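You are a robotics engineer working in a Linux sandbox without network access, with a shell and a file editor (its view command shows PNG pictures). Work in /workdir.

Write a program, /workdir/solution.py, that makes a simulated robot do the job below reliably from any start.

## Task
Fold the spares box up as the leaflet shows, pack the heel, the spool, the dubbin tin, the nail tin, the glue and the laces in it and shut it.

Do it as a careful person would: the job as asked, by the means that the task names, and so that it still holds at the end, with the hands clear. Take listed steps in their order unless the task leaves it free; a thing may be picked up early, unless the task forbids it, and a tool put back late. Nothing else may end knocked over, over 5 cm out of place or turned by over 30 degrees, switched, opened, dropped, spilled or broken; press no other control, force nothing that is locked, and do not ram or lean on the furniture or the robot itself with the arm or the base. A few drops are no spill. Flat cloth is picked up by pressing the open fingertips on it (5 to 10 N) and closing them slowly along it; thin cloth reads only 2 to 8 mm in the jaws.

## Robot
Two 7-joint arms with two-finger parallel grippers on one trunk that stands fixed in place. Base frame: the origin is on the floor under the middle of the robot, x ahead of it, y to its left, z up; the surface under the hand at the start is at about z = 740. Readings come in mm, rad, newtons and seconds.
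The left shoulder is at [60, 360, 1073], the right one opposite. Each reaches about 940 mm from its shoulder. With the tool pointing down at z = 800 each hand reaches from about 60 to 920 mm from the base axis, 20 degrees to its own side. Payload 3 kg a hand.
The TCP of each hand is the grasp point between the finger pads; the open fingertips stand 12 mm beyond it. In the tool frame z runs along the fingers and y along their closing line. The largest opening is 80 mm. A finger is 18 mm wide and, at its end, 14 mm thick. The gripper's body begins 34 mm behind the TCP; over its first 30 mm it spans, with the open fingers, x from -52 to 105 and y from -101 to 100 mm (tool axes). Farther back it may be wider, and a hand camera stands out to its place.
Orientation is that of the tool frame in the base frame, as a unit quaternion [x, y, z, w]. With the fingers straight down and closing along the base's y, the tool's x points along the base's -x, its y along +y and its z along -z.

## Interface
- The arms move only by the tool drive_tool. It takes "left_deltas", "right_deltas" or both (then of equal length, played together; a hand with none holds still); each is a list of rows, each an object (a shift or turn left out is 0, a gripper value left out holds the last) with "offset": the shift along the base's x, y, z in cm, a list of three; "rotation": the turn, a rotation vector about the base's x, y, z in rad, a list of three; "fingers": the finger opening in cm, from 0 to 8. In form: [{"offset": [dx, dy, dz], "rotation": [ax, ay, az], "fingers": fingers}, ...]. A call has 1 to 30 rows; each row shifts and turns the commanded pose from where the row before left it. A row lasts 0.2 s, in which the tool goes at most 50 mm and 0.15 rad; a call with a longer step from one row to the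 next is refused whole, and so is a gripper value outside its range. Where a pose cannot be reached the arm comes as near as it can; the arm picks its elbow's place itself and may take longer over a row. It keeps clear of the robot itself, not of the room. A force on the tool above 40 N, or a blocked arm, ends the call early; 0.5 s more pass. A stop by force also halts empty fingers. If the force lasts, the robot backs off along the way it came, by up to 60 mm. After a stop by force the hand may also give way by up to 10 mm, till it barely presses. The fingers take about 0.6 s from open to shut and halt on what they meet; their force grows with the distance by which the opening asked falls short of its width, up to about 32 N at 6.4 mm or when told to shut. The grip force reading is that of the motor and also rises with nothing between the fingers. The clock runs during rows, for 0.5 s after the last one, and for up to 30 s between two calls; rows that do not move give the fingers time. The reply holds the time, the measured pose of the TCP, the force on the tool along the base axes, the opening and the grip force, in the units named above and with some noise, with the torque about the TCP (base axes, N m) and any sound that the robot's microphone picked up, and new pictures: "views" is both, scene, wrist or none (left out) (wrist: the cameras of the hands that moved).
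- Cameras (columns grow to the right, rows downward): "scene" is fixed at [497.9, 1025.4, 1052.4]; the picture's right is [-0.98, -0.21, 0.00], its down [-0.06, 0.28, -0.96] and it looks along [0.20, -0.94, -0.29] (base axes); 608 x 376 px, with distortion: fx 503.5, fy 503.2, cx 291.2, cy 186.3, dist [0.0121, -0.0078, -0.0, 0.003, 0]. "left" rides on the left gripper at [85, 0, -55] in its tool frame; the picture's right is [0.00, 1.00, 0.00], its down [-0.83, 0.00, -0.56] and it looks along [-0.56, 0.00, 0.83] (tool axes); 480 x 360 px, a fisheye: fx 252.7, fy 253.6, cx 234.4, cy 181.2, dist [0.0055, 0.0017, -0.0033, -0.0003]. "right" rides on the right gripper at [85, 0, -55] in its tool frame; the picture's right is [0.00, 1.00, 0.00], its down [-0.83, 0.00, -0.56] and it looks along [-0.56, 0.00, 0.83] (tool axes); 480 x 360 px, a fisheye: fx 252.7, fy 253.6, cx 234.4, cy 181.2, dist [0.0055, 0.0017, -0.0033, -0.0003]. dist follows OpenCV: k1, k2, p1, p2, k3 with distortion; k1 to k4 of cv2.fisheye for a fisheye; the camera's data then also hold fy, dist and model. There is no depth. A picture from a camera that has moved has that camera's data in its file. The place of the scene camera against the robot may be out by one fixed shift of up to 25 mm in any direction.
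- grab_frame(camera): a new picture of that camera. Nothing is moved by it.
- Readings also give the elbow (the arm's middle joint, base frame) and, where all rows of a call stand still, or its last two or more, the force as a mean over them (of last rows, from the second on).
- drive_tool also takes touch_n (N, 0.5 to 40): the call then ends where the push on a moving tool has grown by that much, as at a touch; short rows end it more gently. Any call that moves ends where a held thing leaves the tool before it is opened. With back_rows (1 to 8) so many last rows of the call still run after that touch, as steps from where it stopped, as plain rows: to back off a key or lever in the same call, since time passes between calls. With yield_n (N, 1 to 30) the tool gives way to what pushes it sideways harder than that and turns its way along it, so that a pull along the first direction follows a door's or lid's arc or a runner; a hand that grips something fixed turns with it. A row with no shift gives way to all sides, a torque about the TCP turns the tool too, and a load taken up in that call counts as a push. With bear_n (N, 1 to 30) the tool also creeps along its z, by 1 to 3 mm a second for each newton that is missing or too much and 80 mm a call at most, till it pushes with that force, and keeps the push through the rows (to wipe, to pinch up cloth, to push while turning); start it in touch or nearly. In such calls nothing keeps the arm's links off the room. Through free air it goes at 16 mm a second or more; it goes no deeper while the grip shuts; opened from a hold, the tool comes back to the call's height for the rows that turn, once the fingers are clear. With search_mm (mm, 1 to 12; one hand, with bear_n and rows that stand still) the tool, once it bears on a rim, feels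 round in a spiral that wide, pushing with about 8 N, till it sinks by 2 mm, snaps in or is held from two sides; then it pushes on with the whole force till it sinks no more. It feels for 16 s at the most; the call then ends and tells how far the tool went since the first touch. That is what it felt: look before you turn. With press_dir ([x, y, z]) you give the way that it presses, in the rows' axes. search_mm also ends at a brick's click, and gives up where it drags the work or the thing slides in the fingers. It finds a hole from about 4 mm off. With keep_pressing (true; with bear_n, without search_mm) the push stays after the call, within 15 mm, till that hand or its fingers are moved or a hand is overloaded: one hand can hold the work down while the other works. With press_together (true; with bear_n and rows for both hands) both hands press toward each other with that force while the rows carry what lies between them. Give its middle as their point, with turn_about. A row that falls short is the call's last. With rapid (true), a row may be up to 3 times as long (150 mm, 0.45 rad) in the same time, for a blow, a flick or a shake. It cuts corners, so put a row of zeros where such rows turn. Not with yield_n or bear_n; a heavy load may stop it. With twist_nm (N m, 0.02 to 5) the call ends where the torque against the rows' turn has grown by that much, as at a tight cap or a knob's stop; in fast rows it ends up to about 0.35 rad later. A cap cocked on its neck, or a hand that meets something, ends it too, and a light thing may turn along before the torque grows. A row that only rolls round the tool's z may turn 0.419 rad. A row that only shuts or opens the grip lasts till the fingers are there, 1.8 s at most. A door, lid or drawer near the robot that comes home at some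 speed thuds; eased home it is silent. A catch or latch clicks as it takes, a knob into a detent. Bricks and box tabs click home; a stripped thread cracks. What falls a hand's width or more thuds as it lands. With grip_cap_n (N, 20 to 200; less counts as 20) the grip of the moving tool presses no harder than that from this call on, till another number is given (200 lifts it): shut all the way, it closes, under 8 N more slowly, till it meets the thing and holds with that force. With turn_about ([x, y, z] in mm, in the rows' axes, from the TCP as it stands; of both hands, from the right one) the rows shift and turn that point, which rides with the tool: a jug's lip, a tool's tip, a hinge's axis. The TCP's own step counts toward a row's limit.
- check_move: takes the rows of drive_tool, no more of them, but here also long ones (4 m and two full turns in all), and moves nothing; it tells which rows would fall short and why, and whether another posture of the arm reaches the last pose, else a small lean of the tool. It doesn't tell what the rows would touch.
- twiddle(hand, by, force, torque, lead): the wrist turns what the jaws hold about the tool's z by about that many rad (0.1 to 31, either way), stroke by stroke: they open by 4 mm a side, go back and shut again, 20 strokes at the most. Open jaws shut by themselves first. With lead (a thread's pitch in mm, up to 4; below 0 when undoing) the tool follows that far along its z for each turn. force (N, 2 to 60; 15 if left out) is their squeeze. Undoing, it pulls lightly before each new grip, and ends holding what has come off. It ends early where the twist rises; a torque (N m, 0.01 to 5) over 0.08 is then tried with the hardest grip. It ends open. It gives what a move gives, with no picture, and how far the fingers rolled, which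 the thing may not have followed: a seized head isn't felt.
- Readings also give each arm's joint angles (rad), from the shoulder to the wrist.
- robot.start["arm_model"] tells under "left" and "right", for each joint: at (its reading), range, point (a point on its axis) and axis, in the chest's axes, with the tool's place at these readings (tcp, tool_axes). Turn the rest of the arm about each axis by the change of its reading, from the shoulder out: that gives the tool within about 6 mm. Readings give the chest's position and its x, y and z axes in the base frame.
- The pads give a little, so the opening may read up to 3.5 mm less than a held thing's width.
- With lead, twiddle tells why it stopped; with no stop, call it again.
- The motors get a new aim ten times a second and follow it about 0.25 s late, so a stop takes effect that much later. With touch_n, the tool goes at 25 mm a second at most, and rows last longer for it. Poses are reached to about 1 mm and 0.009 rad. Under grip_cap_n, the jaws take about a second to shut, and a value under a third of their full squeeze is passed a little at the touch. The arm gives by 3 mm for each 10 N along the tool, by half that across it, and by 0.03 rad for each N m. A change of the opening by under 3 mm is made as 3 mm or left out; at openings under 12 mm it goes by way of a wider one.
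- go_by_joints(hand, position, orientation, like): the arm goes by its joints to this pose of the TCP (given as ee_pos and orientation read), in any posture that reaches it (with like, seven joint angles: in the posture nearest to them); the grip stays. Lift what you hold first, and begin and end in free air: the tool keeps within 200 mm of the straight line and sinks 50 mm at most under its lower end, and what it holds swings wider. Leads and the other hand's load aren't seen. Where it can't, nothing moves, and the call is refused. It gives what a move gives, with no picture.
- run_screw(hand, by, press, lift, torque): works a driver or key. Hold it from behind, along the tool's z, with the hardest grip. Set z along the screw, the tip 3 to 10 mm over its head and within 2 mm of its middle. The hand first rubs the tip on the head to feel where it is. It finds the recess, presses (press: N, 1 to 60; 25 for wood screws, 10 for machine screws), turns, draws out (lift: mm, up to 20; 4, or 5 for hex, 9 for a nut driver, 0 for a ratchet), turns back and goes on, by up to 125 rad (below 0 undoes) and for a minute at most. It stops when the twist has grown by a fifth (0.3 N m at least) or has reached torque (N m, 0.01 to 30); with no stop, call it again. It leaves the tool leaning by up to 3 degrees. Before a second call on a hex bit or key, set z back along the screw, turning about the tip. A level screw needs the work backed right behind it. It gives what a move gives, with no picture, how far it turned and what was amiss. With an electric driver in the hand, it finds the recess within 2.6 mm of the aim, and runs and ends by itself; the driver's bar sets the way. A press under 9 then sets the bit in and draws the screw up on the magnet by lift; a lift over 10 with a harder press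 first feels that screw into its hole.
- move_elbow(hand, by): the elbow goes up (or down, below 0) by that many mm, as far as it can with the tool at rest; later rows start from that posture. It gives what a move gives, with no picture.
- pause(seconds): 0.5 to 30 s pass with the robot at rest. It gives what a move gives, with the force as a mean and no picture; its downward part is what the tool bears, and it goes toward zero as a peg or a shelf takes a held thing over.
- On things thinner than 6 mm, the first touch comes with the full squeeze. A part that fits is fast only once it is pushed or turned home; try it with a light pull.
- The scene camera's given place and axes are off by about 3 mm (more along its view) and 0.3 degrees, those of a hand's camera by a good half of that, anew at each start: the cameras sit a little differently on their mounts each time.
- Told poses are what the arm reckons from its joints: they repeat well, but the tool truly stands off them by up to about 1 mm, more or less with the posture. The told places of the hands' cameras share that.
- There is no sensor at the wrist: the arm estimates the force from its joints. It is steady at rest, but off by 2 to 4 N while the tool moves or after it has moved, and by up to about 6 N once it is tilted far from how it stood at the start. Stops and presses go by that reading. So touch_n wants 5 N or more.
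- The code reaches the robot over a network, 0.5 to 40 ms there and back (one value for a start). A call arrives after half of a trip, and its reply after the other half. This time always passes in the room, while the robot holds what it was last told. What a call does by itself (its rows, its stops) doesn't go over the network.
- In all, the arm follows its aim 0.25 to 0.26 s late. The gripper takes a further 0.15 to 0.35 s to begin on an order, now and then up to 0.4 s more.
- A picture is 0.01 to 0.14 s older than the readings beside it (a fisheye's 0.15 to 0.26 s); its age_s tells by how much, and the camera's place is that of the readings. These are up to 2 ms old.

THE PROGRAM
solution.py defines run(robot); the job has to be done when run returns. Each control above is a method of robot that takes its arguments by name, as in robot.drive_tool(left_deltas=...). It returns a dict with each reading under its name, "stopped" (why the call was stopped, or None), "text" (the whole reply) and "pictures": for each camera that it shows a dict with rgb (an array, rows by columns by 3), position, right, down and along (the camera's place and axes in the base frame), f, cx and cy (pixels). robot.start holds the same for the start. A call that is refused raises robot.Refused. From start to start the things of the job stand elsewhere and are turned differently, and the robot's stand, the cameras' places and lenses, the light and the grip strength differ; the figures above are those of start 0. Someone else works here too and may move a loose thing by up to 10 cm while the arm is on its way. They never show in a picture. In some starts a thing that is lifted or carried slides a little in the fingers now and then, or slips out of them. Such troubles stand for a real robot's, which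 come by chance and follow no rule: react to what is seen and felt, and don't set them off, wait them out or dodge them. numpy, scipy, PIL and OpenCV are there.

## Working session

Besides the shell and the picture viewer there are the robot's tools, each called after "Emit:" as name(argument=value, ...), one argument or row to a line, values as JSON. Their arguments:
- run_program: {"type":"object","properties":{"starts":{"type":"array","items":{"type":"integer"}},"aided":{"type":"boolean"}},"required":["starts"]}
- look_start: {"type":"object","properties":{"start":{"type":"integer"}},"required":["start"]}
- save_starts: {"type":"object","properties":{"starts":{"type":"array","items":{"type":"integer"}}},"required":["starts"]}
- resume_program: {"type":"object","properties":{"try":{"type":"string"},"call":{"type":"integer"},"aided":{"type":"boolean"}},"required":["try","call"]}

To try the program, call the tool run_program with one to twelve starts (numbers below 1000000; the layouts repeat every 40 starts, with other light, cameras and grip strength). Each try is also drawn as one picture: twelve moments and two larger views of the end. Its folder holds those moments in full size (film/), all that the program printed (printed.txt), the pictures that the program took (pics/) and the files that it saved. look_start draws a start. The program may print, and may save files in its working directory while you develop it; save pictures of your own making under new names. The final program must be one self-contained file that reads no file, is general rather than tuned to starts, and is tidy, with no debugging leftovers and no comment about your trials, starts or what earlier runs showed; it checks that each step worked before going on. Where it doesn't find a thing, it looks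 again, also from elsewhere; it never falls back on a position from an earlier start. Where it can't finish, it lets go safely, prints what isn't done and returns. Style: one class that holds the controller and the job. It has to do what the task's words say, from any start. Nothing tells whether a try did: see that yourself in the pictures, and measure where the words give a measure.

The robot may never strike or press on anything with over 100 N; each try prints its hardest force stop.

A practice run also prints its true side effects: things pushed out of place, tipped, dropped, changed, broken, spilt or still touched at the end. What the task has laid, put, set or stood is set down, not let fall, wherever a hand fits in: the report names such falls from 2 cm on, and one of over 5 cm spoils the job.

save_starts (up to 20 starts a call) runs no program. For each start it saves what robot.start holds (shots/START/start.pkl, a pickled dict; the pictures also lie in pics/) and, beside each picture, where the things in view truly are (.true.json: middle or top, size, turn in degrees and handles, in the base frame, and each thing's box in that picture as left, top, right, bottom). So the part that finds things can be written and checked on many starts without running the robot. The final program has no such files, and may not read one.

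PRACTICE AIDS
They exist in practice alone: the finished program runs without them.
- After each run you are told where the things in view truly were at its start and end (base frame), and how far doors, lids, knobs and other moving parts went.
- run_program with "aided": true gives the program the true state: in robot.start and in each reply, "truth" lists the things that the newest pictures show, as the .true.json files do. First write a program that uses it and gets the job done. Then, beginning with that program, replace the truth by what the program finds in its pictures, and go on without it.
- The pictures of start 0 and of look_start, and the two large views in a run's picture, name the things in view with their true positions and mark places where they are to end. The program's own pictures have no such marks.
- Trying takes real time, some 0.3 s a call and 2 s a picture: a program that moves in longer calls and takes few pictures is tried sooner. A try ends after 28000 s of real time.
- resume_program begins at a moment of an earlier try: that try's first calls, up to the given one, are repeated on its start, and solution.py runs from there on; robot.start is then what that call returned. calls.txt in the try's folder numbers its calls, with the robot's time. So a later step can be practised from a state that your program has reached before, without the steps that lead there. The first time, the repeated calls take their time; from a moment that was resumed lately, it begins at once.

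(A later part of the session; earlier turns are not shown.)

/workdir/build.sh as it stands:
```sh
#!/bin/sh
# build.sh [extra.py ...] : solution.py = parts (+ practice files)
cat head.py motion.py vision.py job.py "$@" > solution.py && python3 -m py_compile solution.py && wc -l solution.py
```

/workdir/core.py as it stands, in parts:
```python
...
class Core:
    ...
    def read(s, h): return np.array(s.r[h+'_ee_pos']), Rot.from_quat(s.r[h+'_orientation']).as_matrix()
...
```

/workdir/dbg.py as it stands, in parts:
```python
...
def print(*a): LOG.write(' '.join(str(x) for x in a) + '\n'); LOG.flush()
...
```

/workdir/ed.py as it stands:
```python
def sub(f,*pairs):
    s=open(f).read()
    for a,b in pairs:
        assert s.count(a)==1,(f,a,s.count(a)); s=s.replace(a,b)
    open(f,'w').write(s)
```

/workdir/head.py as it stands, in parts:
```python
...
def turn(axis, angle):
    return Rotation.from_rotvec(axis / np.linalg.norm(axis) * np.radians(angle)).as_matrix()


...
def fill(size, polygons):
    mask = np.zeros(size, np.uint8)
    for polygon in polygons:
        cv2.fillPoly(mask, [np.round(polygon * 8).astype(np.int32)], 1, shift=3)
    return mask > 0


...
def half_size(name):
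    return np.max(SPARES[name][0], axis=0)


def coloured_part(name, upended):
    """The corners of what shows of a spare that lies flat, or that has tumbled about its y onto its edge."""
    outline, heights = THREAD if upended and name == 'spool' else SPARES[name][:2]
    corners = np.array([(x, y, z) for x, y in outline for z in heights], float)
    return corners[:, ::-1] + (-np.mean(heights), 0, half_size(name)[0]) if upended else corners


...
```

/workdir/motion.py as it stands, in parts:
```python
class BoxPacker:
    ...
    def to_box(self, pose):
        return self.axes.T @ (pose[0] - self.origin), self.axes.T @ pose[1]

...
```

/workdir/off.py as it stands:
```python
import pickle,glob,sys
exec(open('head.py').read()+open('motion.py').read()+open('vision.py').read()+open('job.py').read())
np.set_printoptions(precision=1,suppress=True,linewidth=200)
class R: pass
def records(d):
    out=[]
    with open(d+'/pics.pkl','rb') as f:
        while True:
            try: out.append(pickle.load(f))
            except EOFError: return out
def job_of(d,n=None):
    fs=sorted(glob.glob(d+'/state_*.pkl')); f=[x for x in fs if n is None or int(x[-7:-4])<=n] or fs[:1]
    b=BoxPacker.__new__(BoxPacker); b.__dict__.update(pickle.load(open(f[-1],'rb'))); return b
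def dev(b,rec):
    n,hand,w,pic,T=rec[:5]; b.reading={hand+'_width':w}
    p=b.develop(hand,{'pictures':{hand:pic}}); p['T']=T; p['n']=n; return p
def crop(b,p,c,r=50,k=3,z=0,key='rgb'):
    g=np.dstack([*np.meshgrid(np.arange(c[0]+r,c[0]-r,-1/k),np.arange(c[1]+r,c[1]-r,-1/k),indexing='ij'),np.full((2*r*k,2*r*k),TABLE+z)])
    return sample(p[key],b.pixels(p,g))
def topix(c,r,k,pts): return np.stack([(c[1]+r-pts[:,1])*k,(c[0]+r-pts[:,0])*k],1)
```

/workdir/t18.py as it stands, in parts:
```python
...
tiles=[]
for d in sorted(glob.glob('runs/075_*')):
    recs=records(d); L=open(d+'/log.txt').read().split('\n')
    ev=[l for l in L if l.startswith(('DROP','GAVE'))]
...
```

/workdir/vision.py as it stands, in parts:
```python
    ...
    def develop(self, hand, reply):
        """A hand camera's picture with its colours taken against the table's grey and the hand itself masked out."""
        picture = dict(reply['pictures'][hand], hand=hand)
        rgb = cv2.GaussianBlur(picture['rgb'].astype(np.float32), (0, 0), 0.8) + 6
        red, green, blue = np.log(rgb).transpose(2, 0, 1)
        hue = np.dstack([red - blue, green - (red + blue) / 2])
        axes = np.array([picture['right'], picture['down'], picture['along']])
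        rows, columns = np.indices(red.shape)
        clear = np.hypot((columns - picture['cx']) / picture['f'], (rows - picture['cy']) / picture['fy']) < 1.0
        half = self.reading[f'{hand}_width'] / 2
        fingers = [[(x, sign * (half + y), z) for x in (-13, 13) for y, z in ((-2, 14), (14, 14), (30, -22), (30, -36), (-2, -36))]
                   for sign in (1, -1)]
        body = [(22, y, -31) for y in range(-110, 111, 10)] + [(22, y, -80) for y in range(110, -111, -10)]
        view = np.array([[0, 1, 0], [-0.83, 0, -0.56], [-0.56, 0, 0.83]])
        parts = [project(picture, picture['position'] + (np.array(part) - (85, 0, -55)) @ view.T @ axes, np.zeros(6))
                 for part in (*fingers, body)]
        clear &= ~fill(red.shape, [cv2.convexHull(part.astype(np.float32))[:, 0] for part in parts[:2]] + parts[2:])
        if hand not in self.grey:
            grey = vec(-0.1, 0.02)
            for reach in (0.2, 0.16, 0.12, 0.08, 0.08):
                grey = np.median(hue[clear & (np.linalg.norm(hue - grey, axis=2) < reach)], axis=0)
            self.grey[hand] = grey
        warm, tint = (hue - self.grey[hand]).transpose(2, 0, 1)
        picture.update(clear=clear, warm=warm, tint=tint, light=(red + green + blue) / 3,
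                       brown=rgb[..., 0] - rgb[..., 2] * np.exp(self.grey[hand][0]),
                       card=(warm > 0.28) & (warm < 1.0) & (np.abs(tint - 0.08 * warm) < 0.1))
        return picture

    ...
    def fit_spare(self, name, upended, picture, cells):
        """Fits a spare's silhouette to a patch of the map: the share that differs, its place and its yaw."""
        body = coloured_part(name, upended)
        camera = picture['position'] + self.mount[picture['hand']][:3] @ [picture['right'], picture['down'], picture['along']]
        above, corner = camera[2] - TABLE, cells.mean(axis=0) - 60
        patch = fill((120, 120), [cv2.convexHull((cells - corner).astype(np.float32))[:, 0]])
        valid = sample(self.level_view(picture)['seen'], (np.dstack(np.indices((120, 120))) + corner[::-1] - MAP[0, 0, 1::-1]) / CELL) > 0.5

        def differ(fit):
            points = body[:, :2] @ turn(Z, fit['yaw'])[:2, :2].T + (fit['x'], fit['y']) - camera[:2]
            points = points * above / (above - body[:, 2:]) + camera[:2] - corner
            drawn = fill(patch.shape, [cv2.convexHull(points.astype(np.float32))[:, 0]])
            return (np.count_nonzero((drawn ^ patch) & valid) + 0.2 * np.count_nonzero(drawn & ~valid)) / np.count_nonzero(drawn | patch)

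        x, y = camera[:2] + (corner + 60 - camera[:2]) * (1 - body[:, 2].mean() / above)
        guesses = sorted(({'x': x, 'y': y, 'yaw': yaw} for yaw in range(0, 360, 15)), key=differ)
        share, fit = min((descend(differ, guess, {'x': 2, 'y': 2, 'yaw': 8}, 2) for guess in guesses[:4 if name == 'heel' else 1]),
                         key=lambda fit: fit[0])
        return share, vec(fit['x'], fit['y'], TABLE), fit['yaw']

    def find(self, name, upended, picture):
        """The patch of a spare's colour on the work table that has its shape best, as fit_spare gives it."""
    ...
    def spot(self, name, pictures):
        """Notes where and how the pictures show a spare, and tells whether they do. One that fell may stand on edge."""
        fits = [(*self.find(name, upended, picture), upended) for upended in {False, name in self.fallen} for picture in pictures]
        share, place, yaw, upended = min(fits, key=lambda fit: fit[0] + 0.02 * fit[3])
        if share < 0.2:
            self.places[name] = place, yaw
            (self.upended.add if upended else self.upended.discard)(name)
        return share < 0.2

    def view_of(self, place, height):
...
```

View /tmp/a.png

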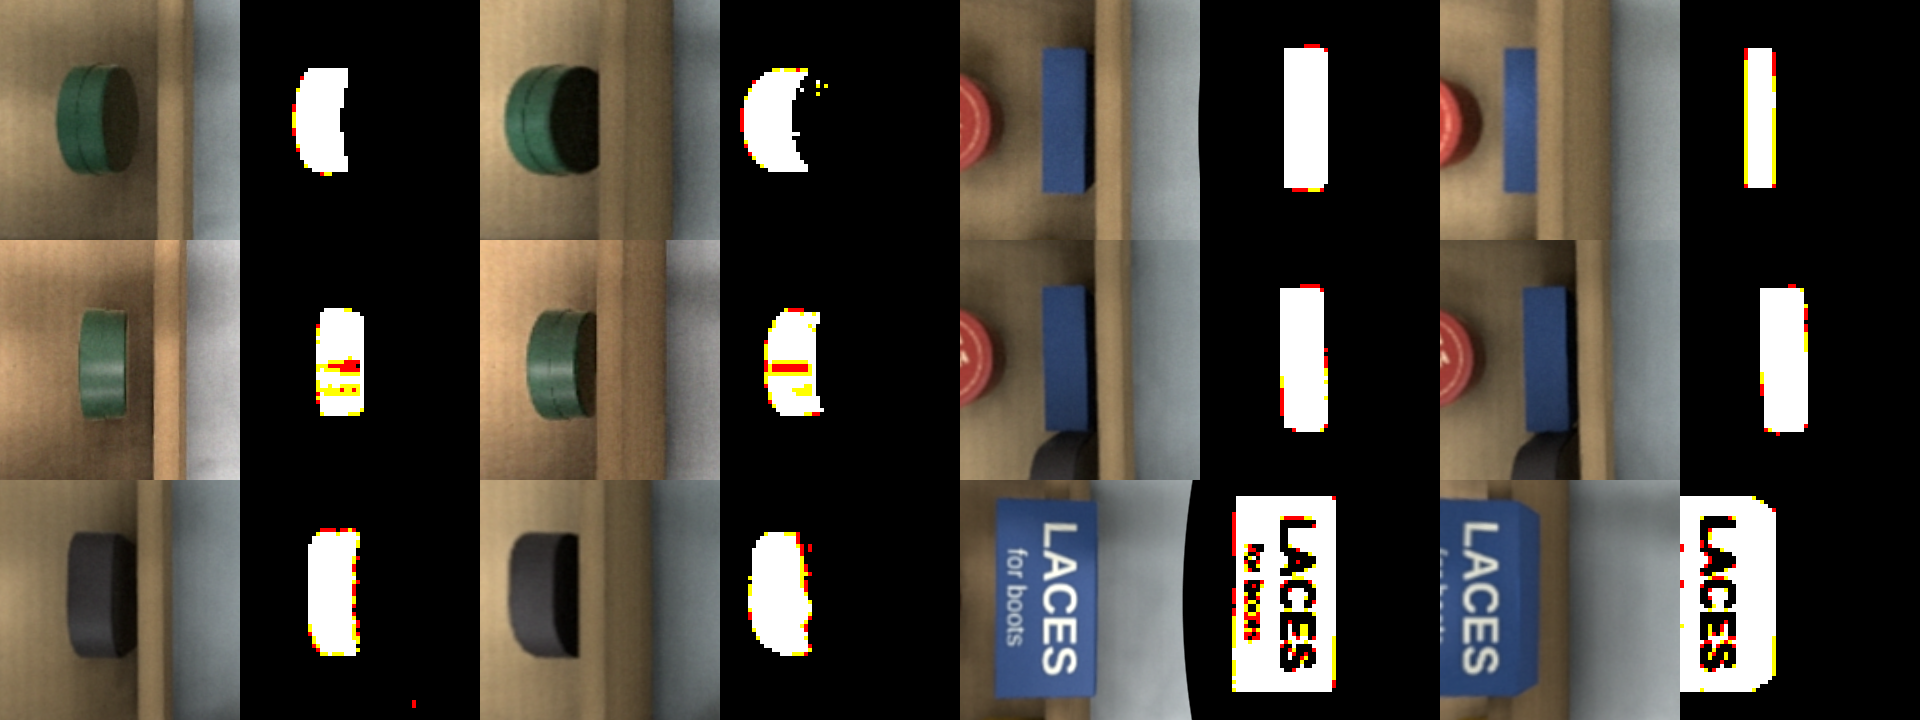

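```bash
cd /workdir && cp vision.py /tmp/vision_before.py && cat ed.py && python3 - <<'E'
from ed import sub
sub('vision.py',
("""        \"\"\"Fits a spare's silhouette to a patch of the map: the share that differs, its place and its yaw.\"\"\"
        body = coloured_part(name, upended)
""","""        \"\"\"Fits a spare's silhouette to a patch of the map: the share that differs, its place and its yaw.\"\"\"
        body = coloured_part(name, upended)
        # Of a spare on edge, all but the top may be in shadow.
        lit = body[:, 2] >= upended * (body[:, 2].mean() - 1)
"""),
("""            drawn = fill(patch.shape, [cv2.convexHull(points.astype(np.float32))[:, 0]])
            return (np.count_nonzero((drawn ^ patch) & valid) + 0.2 * np.count_nonzero(drawn & ~valid)) / np.count_nonzero(drawn | patch)
""","""            whole, top = (fill(patch.shape, [cv2.convexHull(part.astype(np.float32))[:, 0]]) for part in (points, points[lit]))
            wrong = top & ~patch | patch & ~whole
            return (np.count_nonzero(wrong & valid) + 0.2 * np.count_nonzero(top & ~valid)) / np.count_nonzero(top | patch)
"""))
E
cat > t24.py <<'E'
exec(open('off.py').read())
import re,os
from multiprocessing import Pool
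def one(d):
    out=[]
    if not os.path.exists(d+'/pics.pkl'): return out
    recs=records(d)
    log=open(d+'/log.txt').read().split('\n')
    for i,l in enumerate(log):
        m=re.match(r'DROP (\d+) (.*) at',l)
        if not m: continue
        n0,name=int(m[1]),m[2]
        b=job_of(d,n0+4); b.fallen={name}; b.upended=set()
        for rec in [r for r in recs if r[0]>n0+3 and r[5]!='locate' and r[1]=='right'][:1]:
            t=rec[4].get(name)
            if not t: continue
            p=dev(b,rec); c=np.array(t['centre']); f=[b.find(name,u,p) for u in (False,True)]
            k=int(f[1][0]+0.02<f[0][0])
            out.append('%s %-10s cam %s true %s flat %.2f up %.2f -> %s err %s'%(d[5:],name,b.to_box((p['position'],np.eye(3)))[0][:2],b.to_box((c,np.eye(3)))[0],f[0][0],f[1][0],'UP' if k else 'flat', (f[k][1]-c)[:2] if f[k][1] is not None else None))
    return out
with Pool(8) as P:
    for o in P.map(one,sorted(glob.glob('runs/081_*')+glob.glob('runs/075_*'))):
        for l in o: print(l)
E
time python3 t24.py
```

```text
def sub(f,*pairs):
    s=open(f).read()
    for a,b in pairs:
        assert s.count(a)==1,(f,a,s.count(a)); s=s.replace(a,b)
    open(f,'w').write(s)
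075_start103 heel       cam [ -25.6 -283.2] true [ -0.2 -20.7  11. ] flat 0.76 up 0.73 -> UP err [-2.2 26.5]
075_start103 spool      cam [ 215.7 -288.1] true [  -5.8 -122.2   11. ] flat 0.06 up 0.44 -> flat err [-0.2 -1.6]
075_start103 dubbin tin cam [  53.2 -283.8] true [-52.9 -59.7  26. ] flat 1.00 up 1.00 -> flat err None
075_start103 nail tin   cam [ 213.9 -288.3] true [ 49.4 -55.9  26. ] flat 1.00 up 1.00 -> flat err None
075_start103 glue       cam [ -92.9 -283.3] true [ -63.6 -102.7   30. ] flat 0.28 up 0.30 -> flat err [ 5.3 39.3]
075_start103 laces      cam [ 138.5 -293.2] true [ 76.6 -32.9  33. ] flat 0.45 up 0.29 -> UP err [-28.5  67.4]
075_start109 heel       cam [ 218.4 -338.3] true [  -6.5 -144.8    8. ] flat 0.16 up 0.44 -> flat err [ 0.7 -0.2]
075_start109 spool      cam [ 143.9 -339.6] true [   5.  -201.7   11. ] flat 0.03 up 1.00 -> flat err [-0.1 -1.8]
075_start109 dubbin tin cam [  -9.3 -339.3] true [-50.6 -67.7  26. ] flat 1.00 up 1.00 -> flat err None
075_start109 nail tin   cam [  89.8 -304.9] true [ 50.7 -37.8  11. ] flat 1.00 up 1.00 -> flat err None
075_start109 glue       cam [-104.7 -325.8] true [-75.6 -48.1  34. ] flat 0.28 up 0.17 -> UP err [25.4 76. ]
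075_start109 laces      cam [ 224.4 -329.9] true [  61.4 -141.3    9. ] flat 0.12 up 0.05 -> UP err [  7.9 -13.2]
075_start83 heel       cam [ 233.8 -336.6] true [  -2.7 -148.4    8. ] flat 0.15 up 0.39 -> flat err [ 2.8 -1.6]
075_start83 spool      cam [ 176.  -342.7] true [ -1.  -63.8  21. ] flat 0.22 up 1.00 -> flat err [155.8 130.2]
075_start83 dubbin tin cam [  78.1 -340.4] true [ -52.5 -160.3    8. ] flat 0.14 up 0.11 -> UP err [ 15.3 -26.1]
075_start83 nail tin   cam [ -83.7 -285. ] true [  50.4 -148.3    8. ] flat 0.07 up 0.09 -> flat err [-1.8 -0.1]
075_start83 glue       cam [-107.2 -349.8] true [ -63.  -163.2    9. ] flat 0.09 up 0.10 -> flat err [-0.4  1.3]
075_start83 laces      cam [ -14.3 -336.1] true [  60.9 -108.2   30. ] flat 0.22 up 0.17 -> UP err [ 6.5 31.2]
075_start86 heel       cam [ 218.9 -340.7] true [  10.2 -156.8    8. ] flat 0.25 up 0.48 -> flat err [-5.4  3.1]
075_start86 spool      cam [  75.8 -345. ] true [ -0.3 -43.   14. ] flat 0.24 up 1.00 -> flat err [ -92.2 -109.9]
075_start86 nail tin   cam [  63.6 -265.2] true [ 52.  -37.1  11. ] flat 1.00 up 1.00 -> flat err None
075_start86 glue       cam [  19.8 -323.2] true [-62.7 -63.7  33. ] flat 0.18 up 0.13 -> UP err [-14.  80.]
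075_start86 laces      cam [ 194.2 -328.8] true [  51.1 -146.6    9. ] flat 0.13 up 0.07 -> UP err [ 3.7 -8.1]
075_start89 heel       cam [ 191.9 -222.3] true [   7.4 -157.8    8. ] flat 0.08 up 0.21 -> flat err [ 0.5 -1.3]
075_start89 spool      cam [  82.7 -231.9] true [  -0.5 -241.1   11. ] flat 0.02 up 1.00 -> flat err [ 0.  -1.2]
075_start89 nail tin   cam [ 159.8 -376.1] true [ 49.8 -14.8  11. ] flat 1.00 up 1.00 -> flat err None
075_start89 laces      cam [ 192.8 -395.7] true [ 62.4 -53.6  33. ] flat 1.00 up 1.00 -> flat err None
075_start92 heel       cam [ 180.5 -382.8] true [  -2.1 -142.2    8. ] flat 1.00 up 1.00 -> flat err None
075_start92 spool      cam [ 104.7 -283.3] true [  0.7 -60.6  21. ] flat 0.19 up 1.00 -> flat err [393.  -88.9]
075_start92 dubbin tin cam [  -8.5 -390.9] true [ -84.1 -190.4    8. ] flat 0.11 up 0.10 -> flat err [0.  0.3]
075_start92 nail tin   cam [ 107.2 -386.9] true [ 50.7 -59.7  26. ] flat 1.00 up 1.00 -> flat err None
075_start92 glue       cam [ -78.9 -384.1] true [-58.4 -16.3  12. ] flat 0.47 up 0.00 -> UP err [ 3.6 68.4]
075_start92 laces      cam [ 182.  -399.2] true [  25.6 -117.6   28. ] flat 1.00 up 1.00 -> flat err None
075_start95 heel       cam [ 217.3 -383.2] true [  -8.  -138.5    8. ] flat 0.10 up 0.27 -> flat err [-3.8  1. ]
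075_start95 spool      cam [ 136.  -244.5] true [ -0.  -44.5  14. ] flat 0.23 up 1.00 -> flat err [ -91.8 -176.6]
075_start95 dubbin tin cam [ -33.5 -391.9] true [-49.8 -28.7  11. ] flat 1.00 up 1.00 -> flat err None
075_start95 nail tin   cam [ 140.5 -358.7] true [ 49.6 -51.2  11. ] flat 1.00 up 1.00 -> flat err None
075_start95 glue       cam [-110.9 -378.6] true [ -59.6 -143.3    9. ] flat 0.05 up 0.09 -> flat err [-0.6  5. ]
075_start95 laces      cam [  26.5 -374.3] true [  30.7 -288.6    9. ] flat 0.03 up 0.11 -> flat err [ 26.1 139.5]
075_start98 heel       cam [ 210.9 -335.9] true [ -12.9 -154.8    8. ] flat 0.12 up 0.32 -> flat err [ 4.1 -1.4]
075_start98 spool      cam [ 152.9 -343.7] true [ -0.4 -64.7  21. ] flat 0.25 up 1.00 -> flat err [160.3 139. ]
075_start98 dubbin tin cam [ 113.6 -385.9] true [-50.1 -49.3  11. ] flat 1.00 up 1.00 -> flat err None
075_start98 glue       cam [ 197.6 -394.2] true [-61.9 -49.7  45. ] flat 1.00 up 1.00 -> flat err None
075_start98 laces      cam [ -58.  -381.7] true [ 61.6 -25.8  12. ] flat 1.00 up 1.00 -> flat err None
081_start107 heel       cam [ -20.2 -117.5] true [ -20.2 -147.7    8. ] flat 1.00 up 1.00 -> flat err None
081_start107 spool      cam [  48.  -130.1] true [  45.7 -204.9   11. ] flat 0.20 up 1.00 -> flat err [111.2 245.1]
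081_start107 dubbin tin cam [ -44.6 -121.8] true [ -44.4 -170.9    8. ] flat 1.00 up 1.00 -> flat err None
081_start107 glue       cam [ -44.6 -123.3] true [ -43.3 -114.7    9. ] flat 0.05 up 0.32 -> flat err [ 0.3 -1.8]
081_start107 laces      cam [  42.6 -124.5] true [ 350.9 -359.     9. ] flat 0.08 up 0.09 -> flat err [-306.5  219.5]
081_start114 heel       cam [ -19.9 -116.2] true [ -15.7 -149.2    8. ] flat 1.00 up 1.00 -> flat err None
081_start114 spool      cam [  46.9 -124.7] true [  50.2 -145.    11. ] flat 0.11 up 1.00 -> flat err [-1.7 -1.4]
081_start114 dubbin tin cam [-45.7 -84.1] true [-37.9  -8.7  11. ] flat 0.12 up 0.14 -> flat err [-0.7  0.3]
081_start114 nail tin   cam [  42.5 -113.9] true [  43.1 -248.7    8. ] flat 1.00 up 1.00 -> flat err None
081_start114 glue       cam [-45.8 -92.7] true [-43.1 -56.3  12. ] flat 0.05 up 0.24 -> flat err [0.1 0.8]
081_start114 laces      cam [  40.7 -111. ] true [254.1 -75.2   9. ] flat 0.11 up 0.11 -> flat err [-213.4  -56.3]
081_start81 heel       cam [ -21.8 -109. ] true [ -26.2 -147.7    8. ] flat 1.00 up 1.00 -> flat err None
081_start81 spool      cam [  47.2 -121.9] true [  45.6 -213.9   11. ] flat 0.22 up 1.00 -> flat err [-67.4  64. ]
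081_start81 dubbin tin cam [-44.7 -99.8] true [-45.8 -51.3  27. ] flat 0.44 up 0.18 -> UP err [-1.   2.8]
081_start81 nail tin   cam [ 44.  -80.8] true [ 43.8 -46.8  11. ] flat 0.03 up 0.32 -> flat err [-0.1 -0.1]
081_start81 glue       cam [ -43.3 -122.9] true [ -48.7 -110.5   15. ] flat 0.33 up 0.04 -> UP err [ 0.9 -0.1]
081_start81 laces      cam [ 42.8 -98.8] true [ 43.6 -44.1  12. ] flat 0.08 up 0.13 -> flat err [-0.2  1.5]
081_start85 heel       cam [-20.  -92.1] true [-13.5  -8.7  11. ] flat 0.08 up 0.25 -> flat err [1.2 2.9]
081_start85 spool      cam [  45.9 -107.9] true [  37.8 -229.7   11. ] flat 0.18 up 1.00 -> flat err [-49.6 111.7]
081_start85 dubbin tin cam [ -46.7 -173.7] true [ -44.7 -159.8    8. ] flat 0.08 up 0.36 -> flat err [ 0.1 -0.9]
081_start85 nail tin   cam [  41.1 -127.8] true [  40.4 -245.9    8. ] flat 1.00 up 1.00 -> flat err None
081_start85 glue       cam [ -46.1 -112.9] true [-44.1 -40.9  12. ] flat 0.03 up 0.15 -> flat err [0.3 2.7]
081_start85 laces      cam [  41.3 -112.1] true [ 43.1 -83.3  65. ] flat 1.00 up 1.00 -> flat err None
081_start88 heel       cam [ -14.9 -104.6] true [-14.3 -31.7  11. ] flat 0.09 up 0.30 -> flat err [-0.5  3.6]
081_start88 spool      cam [  48.2 -120. ] true [  48.6 -220.8   11. ] flat 0.20 up 1.00 -> flat err [166.2 308.8]
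081_start88 dubbin tin cam [-44.1 -89.1] true [-43.1 -16.7  11. ] flat 0.10 up 0.16 -> flat err [-1.4  1. ]
081_start88 nail tin   cam [  45.3 -125.8] true [  44.2 -212.     8. ] flat 1.00 up 1.00 -> flat err None
081_start88 glue       cam [ -43.  -173.9] true [ -37.  -130.6    9. ] flat 0.04 up 0.23 -> flat err [-1.   0.5]
081_start88 laces      cam [  46.3 -118.6] true [ -94.8 -157.1    9. ] flat 0.09 up 0.10 -> flat err [140.3  22.7]
081_start93 heel       cam [ -19.9 -106.6] true [-18.6 -32.1  11. ] flat 0.09 up 0.27 -> flat err [-1.  -1.1]
081_start93 spool      cam [  47.2 -111.1] true [  49.3 -169.9   11. ] flat 0.22 up 1.00 -> flat err [-167.9   68.1]
081_start93 dubbin tin cam [ -45.8 -104.5] true [-44.2 -38.8  11. ] flat 0.09 up 0.17 -> flat err [-0.8  2. ]
081_start93 nail tin   cam [  40.9 -116.8] true [  46.  -243.4    8. ] flat 1.00 up 1.00 -> flat err None
081_start93 glue       cam [ -46.7 -121.2] true [ -46.2 -110.4    9. ] flat 0.05 up 0.30 -> flat err [0.2 0.5]
081_start93 laces      cam [ 41.3 -99.8] true [ 43.5 -62.1  18. ] flat 0.43 up 0.06 -> UP err [-0.5 -0.7]
081_start97 heel       cam [ -16.2 -114.6] true [-23.3 -29.9  11. ] flat 0.09 up 0.21 -> flat err [-1.5  1.2]
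081_start97 spool      cam [  49.9 -121.1] true [  48.3 -260.6   11. ] flat 0.12 up 1.00 -> flat err [-70.7 116.9]
081_start97 dubbin tin cam [-42.2 -98.2] true [-43.2 -54.5  26. ] flat 0.48 up 0.20 -> UP err [-2.1 -1.7]
081_start97 nail tin   cam [  43.2 -113.3] true [  43.7 -214.1    8. ] flat 1.00 up 1.00 -> flat err None
081_start97 glue       cam [ -42.2 -105.7] true [-43.1 -71.3  60. ] flat 0.32 up 0.36 -> flat err [ 2.5 11.4]
081_start97 laces      cam [  43.4 -106.4] true [ 43.6 -45.8  12. ] flat 0.09 up 0.16 -> flat err [-0.9  2.2]
081_start99 heel       cam [ -16.8 -101.9] true [-17.7 -61.4  29. ] flat 0.50 up 0.31 -> UP err [2.7 0.3]
081_start99 spool      cam [ 48.6 -81.2] true [ 49.  -46.3  14. ] flat 0.02 up 1.00 -> flat err [0.6 0.7]
081_start99 dubbin tin cam [-42.2 -92.7] true [-86.8 -31.6  11. ] flat 0.13 up 0.13 -> flat err [-0.5  2.2]
081_start99 nail tin   cam [   0.9 -199.4] true [  -0.2 -122.9    8. ] flat 0.02 up 0.19 -> flat err [ 1.8 -0.1]
081_start99 glue       cam [ -44.1 -114.8] true [ -45.3 -144.5    9. ] flat 1.00 up 1.00 -> flat err None
081_start99 laces      cam [  43.1 -103.4] true [ 42.9 -62.2  18. ] flat 0.39 up 0.05 -> UP err [-0.1 -0.9]
real	0m7.033s
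user	0m10.845s
sys	0m2.118s
```

```bash
cd /workdir && python3 - <<'E'
from ed import sub
sub('head.py',
("return corners[:, ::-1] + (-np.mean(heights), 0, half_size(name)[0]) if upended else corners",
 "return corners @ turn(V, -90) + (-np.mean(heights), 0, half_size(name)[0]) if upended else corners"))
sub('vision.py',
("""        share, place, yaw, upended = min(fits, key=lambda fit: fit[0] + 0.02 * fit[3])
        if share < 0.2:
            self.places[name] = place, yaw
            (self.upended.add if upended else self.upended.discard)(name)
        return share < 0.2
""","""        share, place, yaw, upended = min(fits, key=lambda fit: fit[0] + 0.12 * fit[3])
        found = share < (0.28 if upended else 0.2)
        if found:
            self.places[name] = place, yaw
            (self.upended.add if upended else self.upended.discard)(name)
        return found
"""))
E
python3 - <<'E'
exec(open('/workdir/head.py').read())
np.set_printoptions(precision=1,suppress=True)
print(coloured_part('heel',True)[:6]); print(coloured_part('glue',True))
E
sed -i 's/f\[1\]\[0\]+0.02/f[1][0]+0.12/' t24.py; python3 t24.py | grep "081.*UP\|081.*  *2[0-9]\. *\]"
```

```text
[[-8.  25.   0. ]
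 [ 8.  25.   0. ]
 [-8.  25.  33.5]
 [ 8.  25.  33.5]
 [-8.  21.5 43.5]
 [ 8.  21.5 43.5]]
[[ -9.  30.   0.]
 [  9.  30.   0.]
 [ -9.  30.  30.]
 [  9.  30.  30.]
 [ -9. -30.  30.]
 [  9. -30.  30.]
 [ -9. -30.   0.]
 [  9. -30.   0.]]
081_start81 dubbin tin cam [-44.7 -99.8] true [-45.8 -51.3  27. ] flat 0.44 up 0.18 -> UP err [-1.   2.8]
081_start81 glue       cam [ -43.3 -122.9] true [ -48.7 -110.5   15. ] flat 0.33 up 0.04 -> UP err [ 0.9 -0.1]
081_start93 laces      cam [ 41.3 -99.8] true [ 43.5 -62.1  18. ] flat 0.43 up 0.06 -> UP err [-0.5 -0.7]
081_start97 dubbin tin cam [-42.2 -98.2] true [-43.2 -54.5  26. ] flat 0.48 up 0.20 -> UP err [-2.1 -1.7]
081_start99 heel       cam [ -16.8 -101.9] true [-17.7 -61.4  29. ] flat 0.50 up 0.02 -> UP err [ 2.  -0.4]
081_start99 laces      cam [  43.1 -103.4] true [ 42.9 -62.2  18. ] flat 0.39 up 0.05 -> UP err [-0.1 -0.9]
```

```bash
cd /workdir && ./build.sh dbg.py x3.py
```

```text
1463 solution.py
```

Emit:
run_program(
  starts=[81,93,97,99],
  aided=true,
)

```text
start 81: the program ran to its end; ended at 1060 s after 577 calls; force stops 0; side effects: spare nails was dropped, not set down; nail tin was let fall 6 cm into its place; laces was let fall 5 cm into its place; picture: runs/082_start81/film.png
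truly, at the start (base frame, mm): spares box middle [683.0, 195.0, 742.0], turned 14.0 degrees; heel middle [563.0, 18.0, 751.0], turned -103.0 degrees; spares box inside top [683.0, 196.0, 743.0], turned 14.0 degrees; spool middle [683.0, -112.0, 751.0], turned -13.0 degrees; dubbin tin middle [766.0, -86.0, 748.0], turned -44.0 degrees; nail tin middle [847.0, -55.0, 748.0], turned 109.0 degrees; glue middle [577.0, -75.0, 749.0], turned -48.0 degrees; laces middle [782.0, -217.0, 749.0], turned -153.0 degrees; spares box left side middle [549.0, 161.0, 742.0], turned to -0.0 degrees (shut 90.0, open 0.0); spares box left back ear middle [522.0, 270.0, 742.0], turned to 0.0 degrees (shut 90.0, open 0.0); spares box back wall middle [656.0, 304.0, 742.0], turned to -0.0 degrees (shut 90.0, open 0.0); spares box left front ear middle [577.0, 52.0, 741.0], turned to -0.0 degrees (shut 90.0, open 0.0); spares box left lid wing middle [505.0, 381.0, 742.0], turned to -0.0 degrees (shut 90.0, open 0.0); spares box lid middle [629.0, 409.0, 742.0], turned to 0.0 degrees (shut 90.0, open 0.0); spares box front wall middle [711.0, 85.0, 742.0], turned to -0.0 degrees (shut 90.0, open 0.0); spares box wall top middle [719.0, 56.0, 742.0], turned to -0.0 degrees (shut 90.0, open 0.0)
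truly, at the end (base frame, mm): spares box middle [634.0, 3.0, 741.0], turned 0.0 degrees; spares box wall top middle [634.0, -81.0, 795.0], turned to 85.1 degrees (shut 90.0, open 0.0); spares box front wall middle [634.0, -84.0, 768.0], turned to 89.5 degrees (shut 90.0, open 0.0); spares box inner wall middle [634.0, -77.0, 769.0], turned to 94.1 degrees (shut 90.0, open 0.0); spares box lid flap middle [634.0, -72.0, 771.0], turned to 86.8 degrees (shut 90.0, open 0.0); spares box lid middle [633.0, 10.0, 794.0], turned to 92.9 degrees (shut 90.0, open 0.0); spares box left side middle [522.0, 2.0, 768.0], turned to 89.4 degrees (shut 90.0, open 0.0); spares box right side middle [745.0, 4.0, 768.0], turned to 89.4 degrees (shut 90.0, open 0.0); spares box back wall middle [633.0, 91.0, 768.0], turned to 87.7 degrees (shut 90.0, open 0.0); suede eraser middle [662.0, -532.0, 757.0], turned -90.0 degrees; cream jar middle [572.0, -547.0, 763.0], turned -90.0 degrees
truly, parts that move: spares box left side turns from 90 (shut) to 0 (open) degrees: -0 at the start, -1.2 to 91.2 on the way, 89.4 at the end; spares box left back ear turns from 90 (shut) to 0 (open) degrees: 0 at the start, 0 to 164.6 on the way, 89.7 at the end; spares box back wall turns from 90 (shut) to 0 (open) degrees: -0 at the start, -0.7 to 90.6 on the way, 87.7 at the end; spares box left front ear turns from 90 (shut) to 0 (open) degrees: -0 at the start, -0 to 165.5 on the way, 89.6 at the end; spares box left lid wing turns from 90 (shut) to 0 (open) degrees: -0 at the start, -0 to 164.6 on the way, 94.5 at the end; spares box lid turns from 90 (shut) to 0 (open) degrees: 0 at the start, -1.5 to 92.9 on the way, 92.9 at the end; spares box front wall turns from 90 (shut) to 0 (open) degrees: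 -0 at the start, -0 to 90.5 on the way, 89.5 at the end; spares box wall top turns from 90 (shut) to 0 (open) degrees: -0 at the start, -0 to 98.5 on the way, 85.1 at the end

start 93: the program ran to its end; ended at 960 s after 537 calls; force stops 0; side effects: none; picture: runs/082_start93/film.png
truly, at the start (base frame, mm): spares box middle [622.0, 129.0, 741.0], turned -13.0 degrees; heel middle [799.0, -104.0, 748.0], turned -129.0 degrees; spares box inside top [622.0, 130.0, 743.0], turned -13.0 degrees; spool middle [820.0, -190.0, 751.0], turned -41.0 degrees; dubbin tin middle [732.0, -271.0, 748.0], turned 178.0 degrees; nail tin middle [523.0, -144.0, 748.0], turned -137.0 degrees; glue middle [687.0, -142.0, 749.0], turned 83.0 degrees; laces middle [553.0, -284.0, 749.0], turned 106.0 degrees; spares box back wall middle [647.0, 239.0, 741.0], turned to -0.0 degrees (shut 90.0, open 0.0); spares box lid middle [670.0, 345.0, 741.0], turned to 0.0 degrees (shut 90.0, open 0.0); spares box right back ear middle [781.0, 208.0, 741.0], turned to 0.0 degrees (shut 90.0, open 0.0); spares box left back ear middle [512.0, 269.0, 741.0], turned to 0.0 degrees (shut 90.0, open 0.0); spares box right side middle [757.0, 98.0, 741.0], turned to 0.0 degrees (shut 90.0, open 0.0); spares box left side middle [487.0, 159.0, 741.0], turned to 0.0 degrees (shut 90.0, open 0.0); spares box right lid wing middle [796.0, 320.0, 741.0], turned to 0.0 degrees (shut 90.0, open 0.0); spares box left lid wing middle [546.0, 376.0, 741.0], turned to 0.0 degrees (shut 90.0, open 0.0)
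truly, at the end (base frame, mm): spares box wall top middle [562.0, -83.0, 795.0], turned to 86.0 degrees (shut 90.0, open 0.0); spares box front wall middle [562.0, -86.0, 768.0], turned to 89.5 degrees (shut 90.0, open 0.0); spares box inner wall middle [562.0, -79.0, 769.0], turned to 93.2 degrees (shut 90.0, open 0.0); spares box lid middle [563.0, 8.0, 792.0], turned to 94.1 degrees (shut 90.0, open 0.0); spares box left side middle [451.0, 1.0, 768.0], turned to 89.6 degrees (shut 90.0, open 0.0); spares box right side middle [674.0, 1.0, 768.0], turned to 89.6 degrees (shut 90.0, open 0.0); spares box back wall middle [563.0, 89.0, 768.0], turned to 87.8 degrees (shut 90.0, open 0.0); suede eraser middle [562.0, -582.0, 757.0], turned -90.0 degrees
truly, parts that move: spares box back wall turns from 90 (shut) to 0 (open) degrees: -0 at the start, -0.4 to 90.6 on the way, 87.8 at the end; spares box lid turns from 90 (shut) to 0 (open) degrees: 0 at the start, -1.5 to 94.1 on the way, 94.1 at the end; spares box right back ear turns from 90 (shut) to 0 (open) degrees: 0 at the start, 0 to 165.5 on the way, 94.5 at the end; spares box left back ear turns from 90 (shut) to 0 (open) degrees: 0 at the start, 0 to 165.2 on the way, 89.7 at the end; spares box right side turns from 90 (shut) to 0 (open) degrees: 0 at the start, -0.2 to 92 on the way, 89.6 at the end; spares box left side turns from 90 (shut) to 0 (open) degrees: 0 at the start, -0.1 to 92 on the way, 89.6 at the end; spares box right lid wing turns from 90 (shut) to 0 (open) degrees: 0 at the start, 0 to 164.9 on the way, 94.6 at the end; spares box left lid wing turns from 90 (shut) to 0 (open) degrees: 0 at the start, 0 to 165.1 on the way, 94.6 at the end

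start 97: the program ran to its end; ended at 1083 s after 588 calls; force stops 0; side effects: laces was let fall 5 cm into its place; picture: runs/082_start97/film.png
truly, at the start (base frame, mm): spares box middle [630.0, 200.0, 741.0], turned -3.0 degrees; heel middle [695.0, -118.0, 748.0], turned 10.0 degrees; spares box inside top [630.0, 201.0, 743.0], turned -3.0 degrees; spool middle [705.0, -187.0, 751.0], turned 15.0 degrees; dubbin tin middle [558.0, -51.0, 748.0], turned -46.0 degrees; nail tin middle [813.0, 12.0, 748.0], turned 22.0 degrees; glue middle [899.0, -162.0, 749.0], turned 156.0 degrees; laces middle [597.0, -151.0, 749.0], turned -117.0 degrees; spares box left side middle [492.0, 208.0, 741.0], turned to 0.0 degrees (shut 90.0, open 0.0); spares box left front ear middle [485.0, 96.0, 741.0], turned to -0.0 degrees (shut 90.0, open 0.0); spares box front wall middle [623.0, 87.0, 741.0], turned to -0.0 degrees (shut 90.0, open 0.0); spares box wall top middle [621.0, 57.0, 741.0], turned to -0.0 degrees (shut 90.0, open 0.0); spares box inner wall middle [620.0, 27.0, 741.0], turned to -0.0 degrees (shut 90.0, open 0.0); spares box left back ear middle [499.0, 320.0, 741.0], turned to 0.0 degrees (shut 90.0, open 0.0); spares box back wall middle [637.0, 313.0, 741.0], turned to -0.0 degrees (shut 90.0, open 0.0); spares box right side middle [768.0, 191.0, 741.0], turned to 0.0 degrees (shut 90.0, open 0.0)
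truly, at the end (base frame, mm): spares box wall top middle [631.0, -81.0, 795.0], turned to 85.0 degrees (shut 90.0, open 0.0); spares box front wall middle [631.0, -85.0, 768.0], turned to 89.5 degrees (shut 90.0, open 0.0); spares box inner wall middle [631.0, -77.0, 769.0], turned to 94.2 degrees (shut 90.0, open 0.0); spares box lid middle [632.0, 9.0, 792.0], turned to 94.2 degrees (shut 90.0, open 0.0); spares box left side middle [520.0, 3.0, 768.0], turned to 89.6 degrees (shut 90.0, open 0.0); spares box right side middle [743.0, 1.0, 768.0], turned to 89.6 degrees (shut 90.0, open 0.0); spares box back wall middle [632.0, 90.0, 768.0], turned to 87.8 degrees (shut 90.0, open 0.0); suede eraser middle [662.0, -532.0, 757.0], turned -90.0 degrees; cream jar middle [572.0, -547.0, 763.0], turned -90.0 degrees
truly, parts that move: spares box left side turns from 90 (shut) to 0 (open) degrees: 0 at the start, -1.4 to 91.4 on the way, 89.6 at the end; spares box left front ear turns from 90 (shut) to 0 (open) degrees: -0 at the start, -0.1 to 164.6 on the way, 89.6 at the end; spares box front wall turns from 90 (shut) to 0 (open) degrees: -0 at the start, -0 to 90.5 on the way, 89.5 at the end; spares box wall top turns from 90 (shut) to 0 (open) degrees: -0 at the start, -0 to 98.3 on the way, 85 at the end; spares box inner wall turns from 90 (shut) to 0 (open) degrees: -0 at the start, -0 to 110 on the way, 94.2 at the end; spares box left back ear turns from 90 (shut) to 0 (open) degrees: 0 at the start, 0 to 163.6 on the way, 89.9 at the end; spares box back wall turns from 90 (shut) to 0 (open) degrees: -0 at the start, -0.7 to 90.6 on the way, 87.8 at the end; spares box right side turns from 90 (shut) to 0 (open) degrees: 0 at the start, -0.1 to 92 on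 the way, 89.6 at the end

start 99: the program ran to its end; ended at 1004 s after 537 calls; force stops 0; side effects: none; picture: runs/082_start99/film.png
truly, at the start (base frame, mm): spares box middle [543.0, 214.0, 741.0], turned 27.0 degrees; heel middle [710.0, -126.0, 748.0], turned 18.0 degrees; spares box inside top [543.0, 215.0, 743.0], turned 27.0 degrees; spool middle [746.0, -213.0, 751.0], turned 24.0 degrees; dubbin tin middle [587.0, -53.0, 748.0], turned -105.0 degrees; nail tin middle [412.0, -131.0, 748.0], turned 113.0 degrees; glue middle [845.0, -114.0, 749.0], turned -99.0 degrees; laces middle [526.0, -195.0, 749.0], turned 128.0 degrees; spares box right side middle [667.0, 276.0, 741.0], turned to 0.0 degrees (shut 90.0, open 0.0); spares box front wall middle [595.0, 113.0, 741.0], turned to -0.0 degrees (shut 90.0, open 0.0); spares box back wall middle [492.0, 315.0, 741.0], turned to -0.0 degrees (shut 90.0, open 0.0); spares box right front ear middle [717.0, 176.0, 741.0], turned to -0.0 degrees (shut 90.0, open 0.0); spares box wall top middle [608.0, 86.0, 741.0], turned to -0.0 degrees (shut 90.0, open 0.0); spares box right back ear middle [616.0, 377.0, 741.0], turned to 0.0 degrees (shut 90.0, open 0.0); spares box inner wall middle [621.0, 60.0, 741.0], turned to -0.0 degrees (shut 90.0, open 0.0); spares box left side middle [420.0, 151.0, 741.0], turned to 0.0 degrees (shut 90.0, open 0.0)
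truly, at the end (base frame, mm): spares box middle [521.0, 5.0, 741.0], turned 1.0 degrees; spares box wall top middle [522.0, -78.0, 795.0], turned to 85.9 degrees (shut 90.0, open 0.0); spares box front wall middle [522.0, -81.0, 768.0], turned to 89.5 degrees (shut 90.0, open 0.0); spares box inner wall middle [522.0, -74.0, 769.0], turned to 93.3 degrees (shut 90.0, open 0.0); spares box lid middle [521.0, 12.0, 792.0], turned to 94.2 degrees (shut 90.0, open 0.0); spares box left lid wing middle [415.0, 7.0, 771.0], turned to 94.7 degrees (shut 90.0, open 0.0); spares box left side middle [409.0, 3.0, 768.0], turned to 89.6 degrees (shut 90.0, open 0.0); spares box right side middle [632.0, 8.0, 768.0], turned to 89.6 degrees (shut 90.0, open 0.0); spares box back wall middle [519.0, 93.0, 768.0], turned to 87.8 degrees (shut 90.0, open 0.0); suede eraser middle [512.0, -532.0, 757.0], turned -90.0 degrees; cream jar middle [422.0, -547.0, 763.0], turned -90.0 degrees; leaflet middle [902.0, 195.0, 873.0], turned -82.0 degrees
truly, parts that move: spares box right side turns from 90 (shut) to 0 (open) degrees: 0 at the start, -0.2 to 92 on the way, 89.6 at the end; spares box front wall turns from 90 (shut) to 0 (open) degrees: -0 at the start, -0 to 90.5 on the way, 89.5 at the end; spares box back wall turns from 90 (shut) to 0 (open) degrees: -0 at the start, -0.7 to 90.6 on the way, 87.8 at the end; spares box right front ear turns from 90 (shut) to 0 (open) degrees: -0 at the start, -0 to 166 on the way, 89.6 at the end; spares box wall top turns from 90 (shut) to 0 (open) degrees: -0 at the start, -0 to 98.6 on the way, 85.9 at the end; spares box right back ear turns from 90 (shut) to 0 (open) degrees: 0 at the start, 0 to 166.2 on the way, 89.7 at the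 end; spares box inner wall turns from 90 (shut) to 0 (open) degrees: -0 at the start, -0 to 111.1 on the way, 93.3 at the end; spares box left side turns from 90 (shut) to 0 (open) degrees: 0 at the start, -0.1 to 92 on the way, 89.6 at the end
```

```bash
cd /workdir; for s in 81 93 97 99; do echo == $s; sed -n '/^DROP/,$p' runs/082_start$s/log.txt | grep -v "heard\|box [0-9]" | cut -c1-130 | grep -v "spot .* err \[ *-\?[0-3]\.[0-9]* *-\?[0-3]\.[0-9]* *\] -\?[0-9]*  *$" | grep "DROP\|GAVE\|withdraw\|UP$\|STEP\|END\|STOP"; done
```

```text
== 81
DROP 355 heel at -18 -86 -> [ -19.4 -128.2    8. ] 66.0 
  withdraw 355 RuntimeError('the heel slipped out')
DROP 384 spool at 48 -95 -> [  47.1 -210.1   11. ] -4.0 
  withdraw 384 RuntimeError('the spool slipped out')
DROP 415 dubbin tin at -44 -76 -> [-44.8 -38.6  11. ] 72.0 
  withdraw 415 RuntimeError('the dubbin tin slipped out')
  withdraw 437 RuntimeError('a finger landed on something beside the nail tin')
DROP 467 nail tin at 44 -59 -> [ 42.2 -46.1  11. ] -161.0 
  withdraw 467 RuntimeError('the nail tin slipped out')
DROP 494 glue at -44 -101 -> [ -43.9 -140.6    9. ] -5.0 
  withdraw 494 RuntimeError('the glue slipped out')
DROP 523 laces at 44 -75 -> [ 41.8 -53.3  18. ] -176.0 
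  withdraw 523 RuntimeError('the laces slipped out')
  528 spot laces 0.31 ^0.02 [674.8 -51.2] err [-0.2  0.8] 0 z18 UP
STEP shut the lid 553
END 1060s cpu 17s
== 93
DROP 275 heel at -18 -84 -> [ -19.9 -132.9    8. ] 88.0 
  withdraw 275 RuntimeError('the heel slipped out')
  withdraw 284 RuntimeError('a finger landed on something beside the heel')
DROP 316 spool at 48 -89 -> [ 47.8 -40.1  14. ] 41.0 
  withdraw 316 RuntimeError('the spool slipped out')
DROP 345 dubbin tin at -44 -79 -> [-44.8 -35.7  11. ] -178.0 
  withdraw 345 RuntimeError('the dubbin tin slipped out')
DROP 374 nail tin at 44 -94 -> [  43.2 -245.7    8. ] -138.0 
  withdraw 374 RuntimeError('the nail tin slipped out')
DROP 407 glue at -44 -100 -> [ -42.5 -110.    15. ] 0.0 
  withdraw 407 RuntimeError('the glue slipped out')
  412 spot glue 0.34 ^0.03 [ 517.7 -109.1] err [-1.3 -0.1] 0 z15 UP
  withdraw 440 RuntimeError("the glue can't be found")
  withdraw 455 RuntimeError("the glue can't be found")
GAVE UP 470 the glue can't be found
  withdraw 470 RuntimeError("the glue can't be found")
DROP 481 laces at 44 -74 -> [ 45.2 -56.1  18. ] -180.0 
  withdraw 481 RuntimeError('the laces slipped out')
  486 spot laces 0.35 ^0.03 [607.4 -57. ] err [ 0.4 -1. ] 0 z18 UP
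STEP shut the lid 513
END 960s cpu 16s
== 97
DROP 350 heel at -18 -87 -> [-25.  -30.3  11. ] -172.0 
  withdraw 350 RuntimeError('the heel slipped out')
DROP 390 spool at 48 -96 -> [  48.  -155.3   11. ] -21.0 
  withdraw 390 RuntimeError('the spool slipped out')
DROP 421 dubbin tin at -44 -72 -> [-43.1 -48.4  27. ] 4.0 
  withdraw 421 RuntimeError('the dubbin tin slipped out')
  426 spot dubbin tin 0.44 ^0.13 [585.6 -45. ] err [-1.4  2. ] -4 z27 UP
DROP 461 nail tin at 44 -88 -> [  43.  -224.8    8. ] 70.0 
  withdraw 461 RuntimeError('the nail tin slipped out')
DROP 505 glue at -44 -79 -> [-43.6 -58.3  18. ] 180.0 
  withdraw 505 RuntimeError('the glue slipped out')
  510 spot glue 0.26 ^0.01 [583.9 -55.6] err [-2.1  1.4] 0 z18 UP
DROP 543 laces at 44 -81 -> [ 43.7 -41.9  12. ] 180.0 
  withdraw 543 RuntimeError('the laces slipped out')
STEP shut the lid 564
END 1082s cpu 18s
== 99
DROP 286 heel at -18 -76 -> [-15.3 -66.7  29. ] -117.0 
  withdraw 286 RuntimeError('the heel slipped out')
  291 spot heel 0.50 ^0.03 [506.2 -64.4] err [1.2 0.6] 31 z29 UP
  STOP call 310 pack stopped in row 10 (right hand): the held thing left the tool; the commanded pose is now the measured one
  withdraw 310 RuntimeError('the heel slipped out')
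DROP 342 spool at 48 -59 -> [ 47.8 -58.5  14. ] 18.0 
  withdraw 342 RuntimeError('the spool slipped out')
DROP 371 dubbin tin at -44 -69 -> [-44.8 -57.6  26. ] -149.0 
  withdraw 371 RuntimeError('the dubbin tin slipped out')
  376 spot dubbin tin 0.45 ^0.11 [477.6 -57.9] err [ 0.6 -1.9] -31 z26 UP
DROP 412 nail tin at 44 -99 -> [  43.6 -159.4    8. ] -113.0 
  withdraw 412 RuntimeError('the nail tin slipped out')
  STOP call 450 pack stopped in row 13 (right hand): the held thing left the tool; the commanded pose is now the measured one
  withdraw 450 RuntimeError('the glue slipped out')
DROP 482 laces at 44 -77 -> [ 43.1 -61.4  18. ] -179.0 
  withdraw 482 RuntimeError('the laces slipped out')
  487 spot laces 0.40 ^0.06 [565.5 -59.4] err [ 0.5 -0.4] -1 z18 UP
STEP shut the lid 513
END 1004s cpu 17s
```

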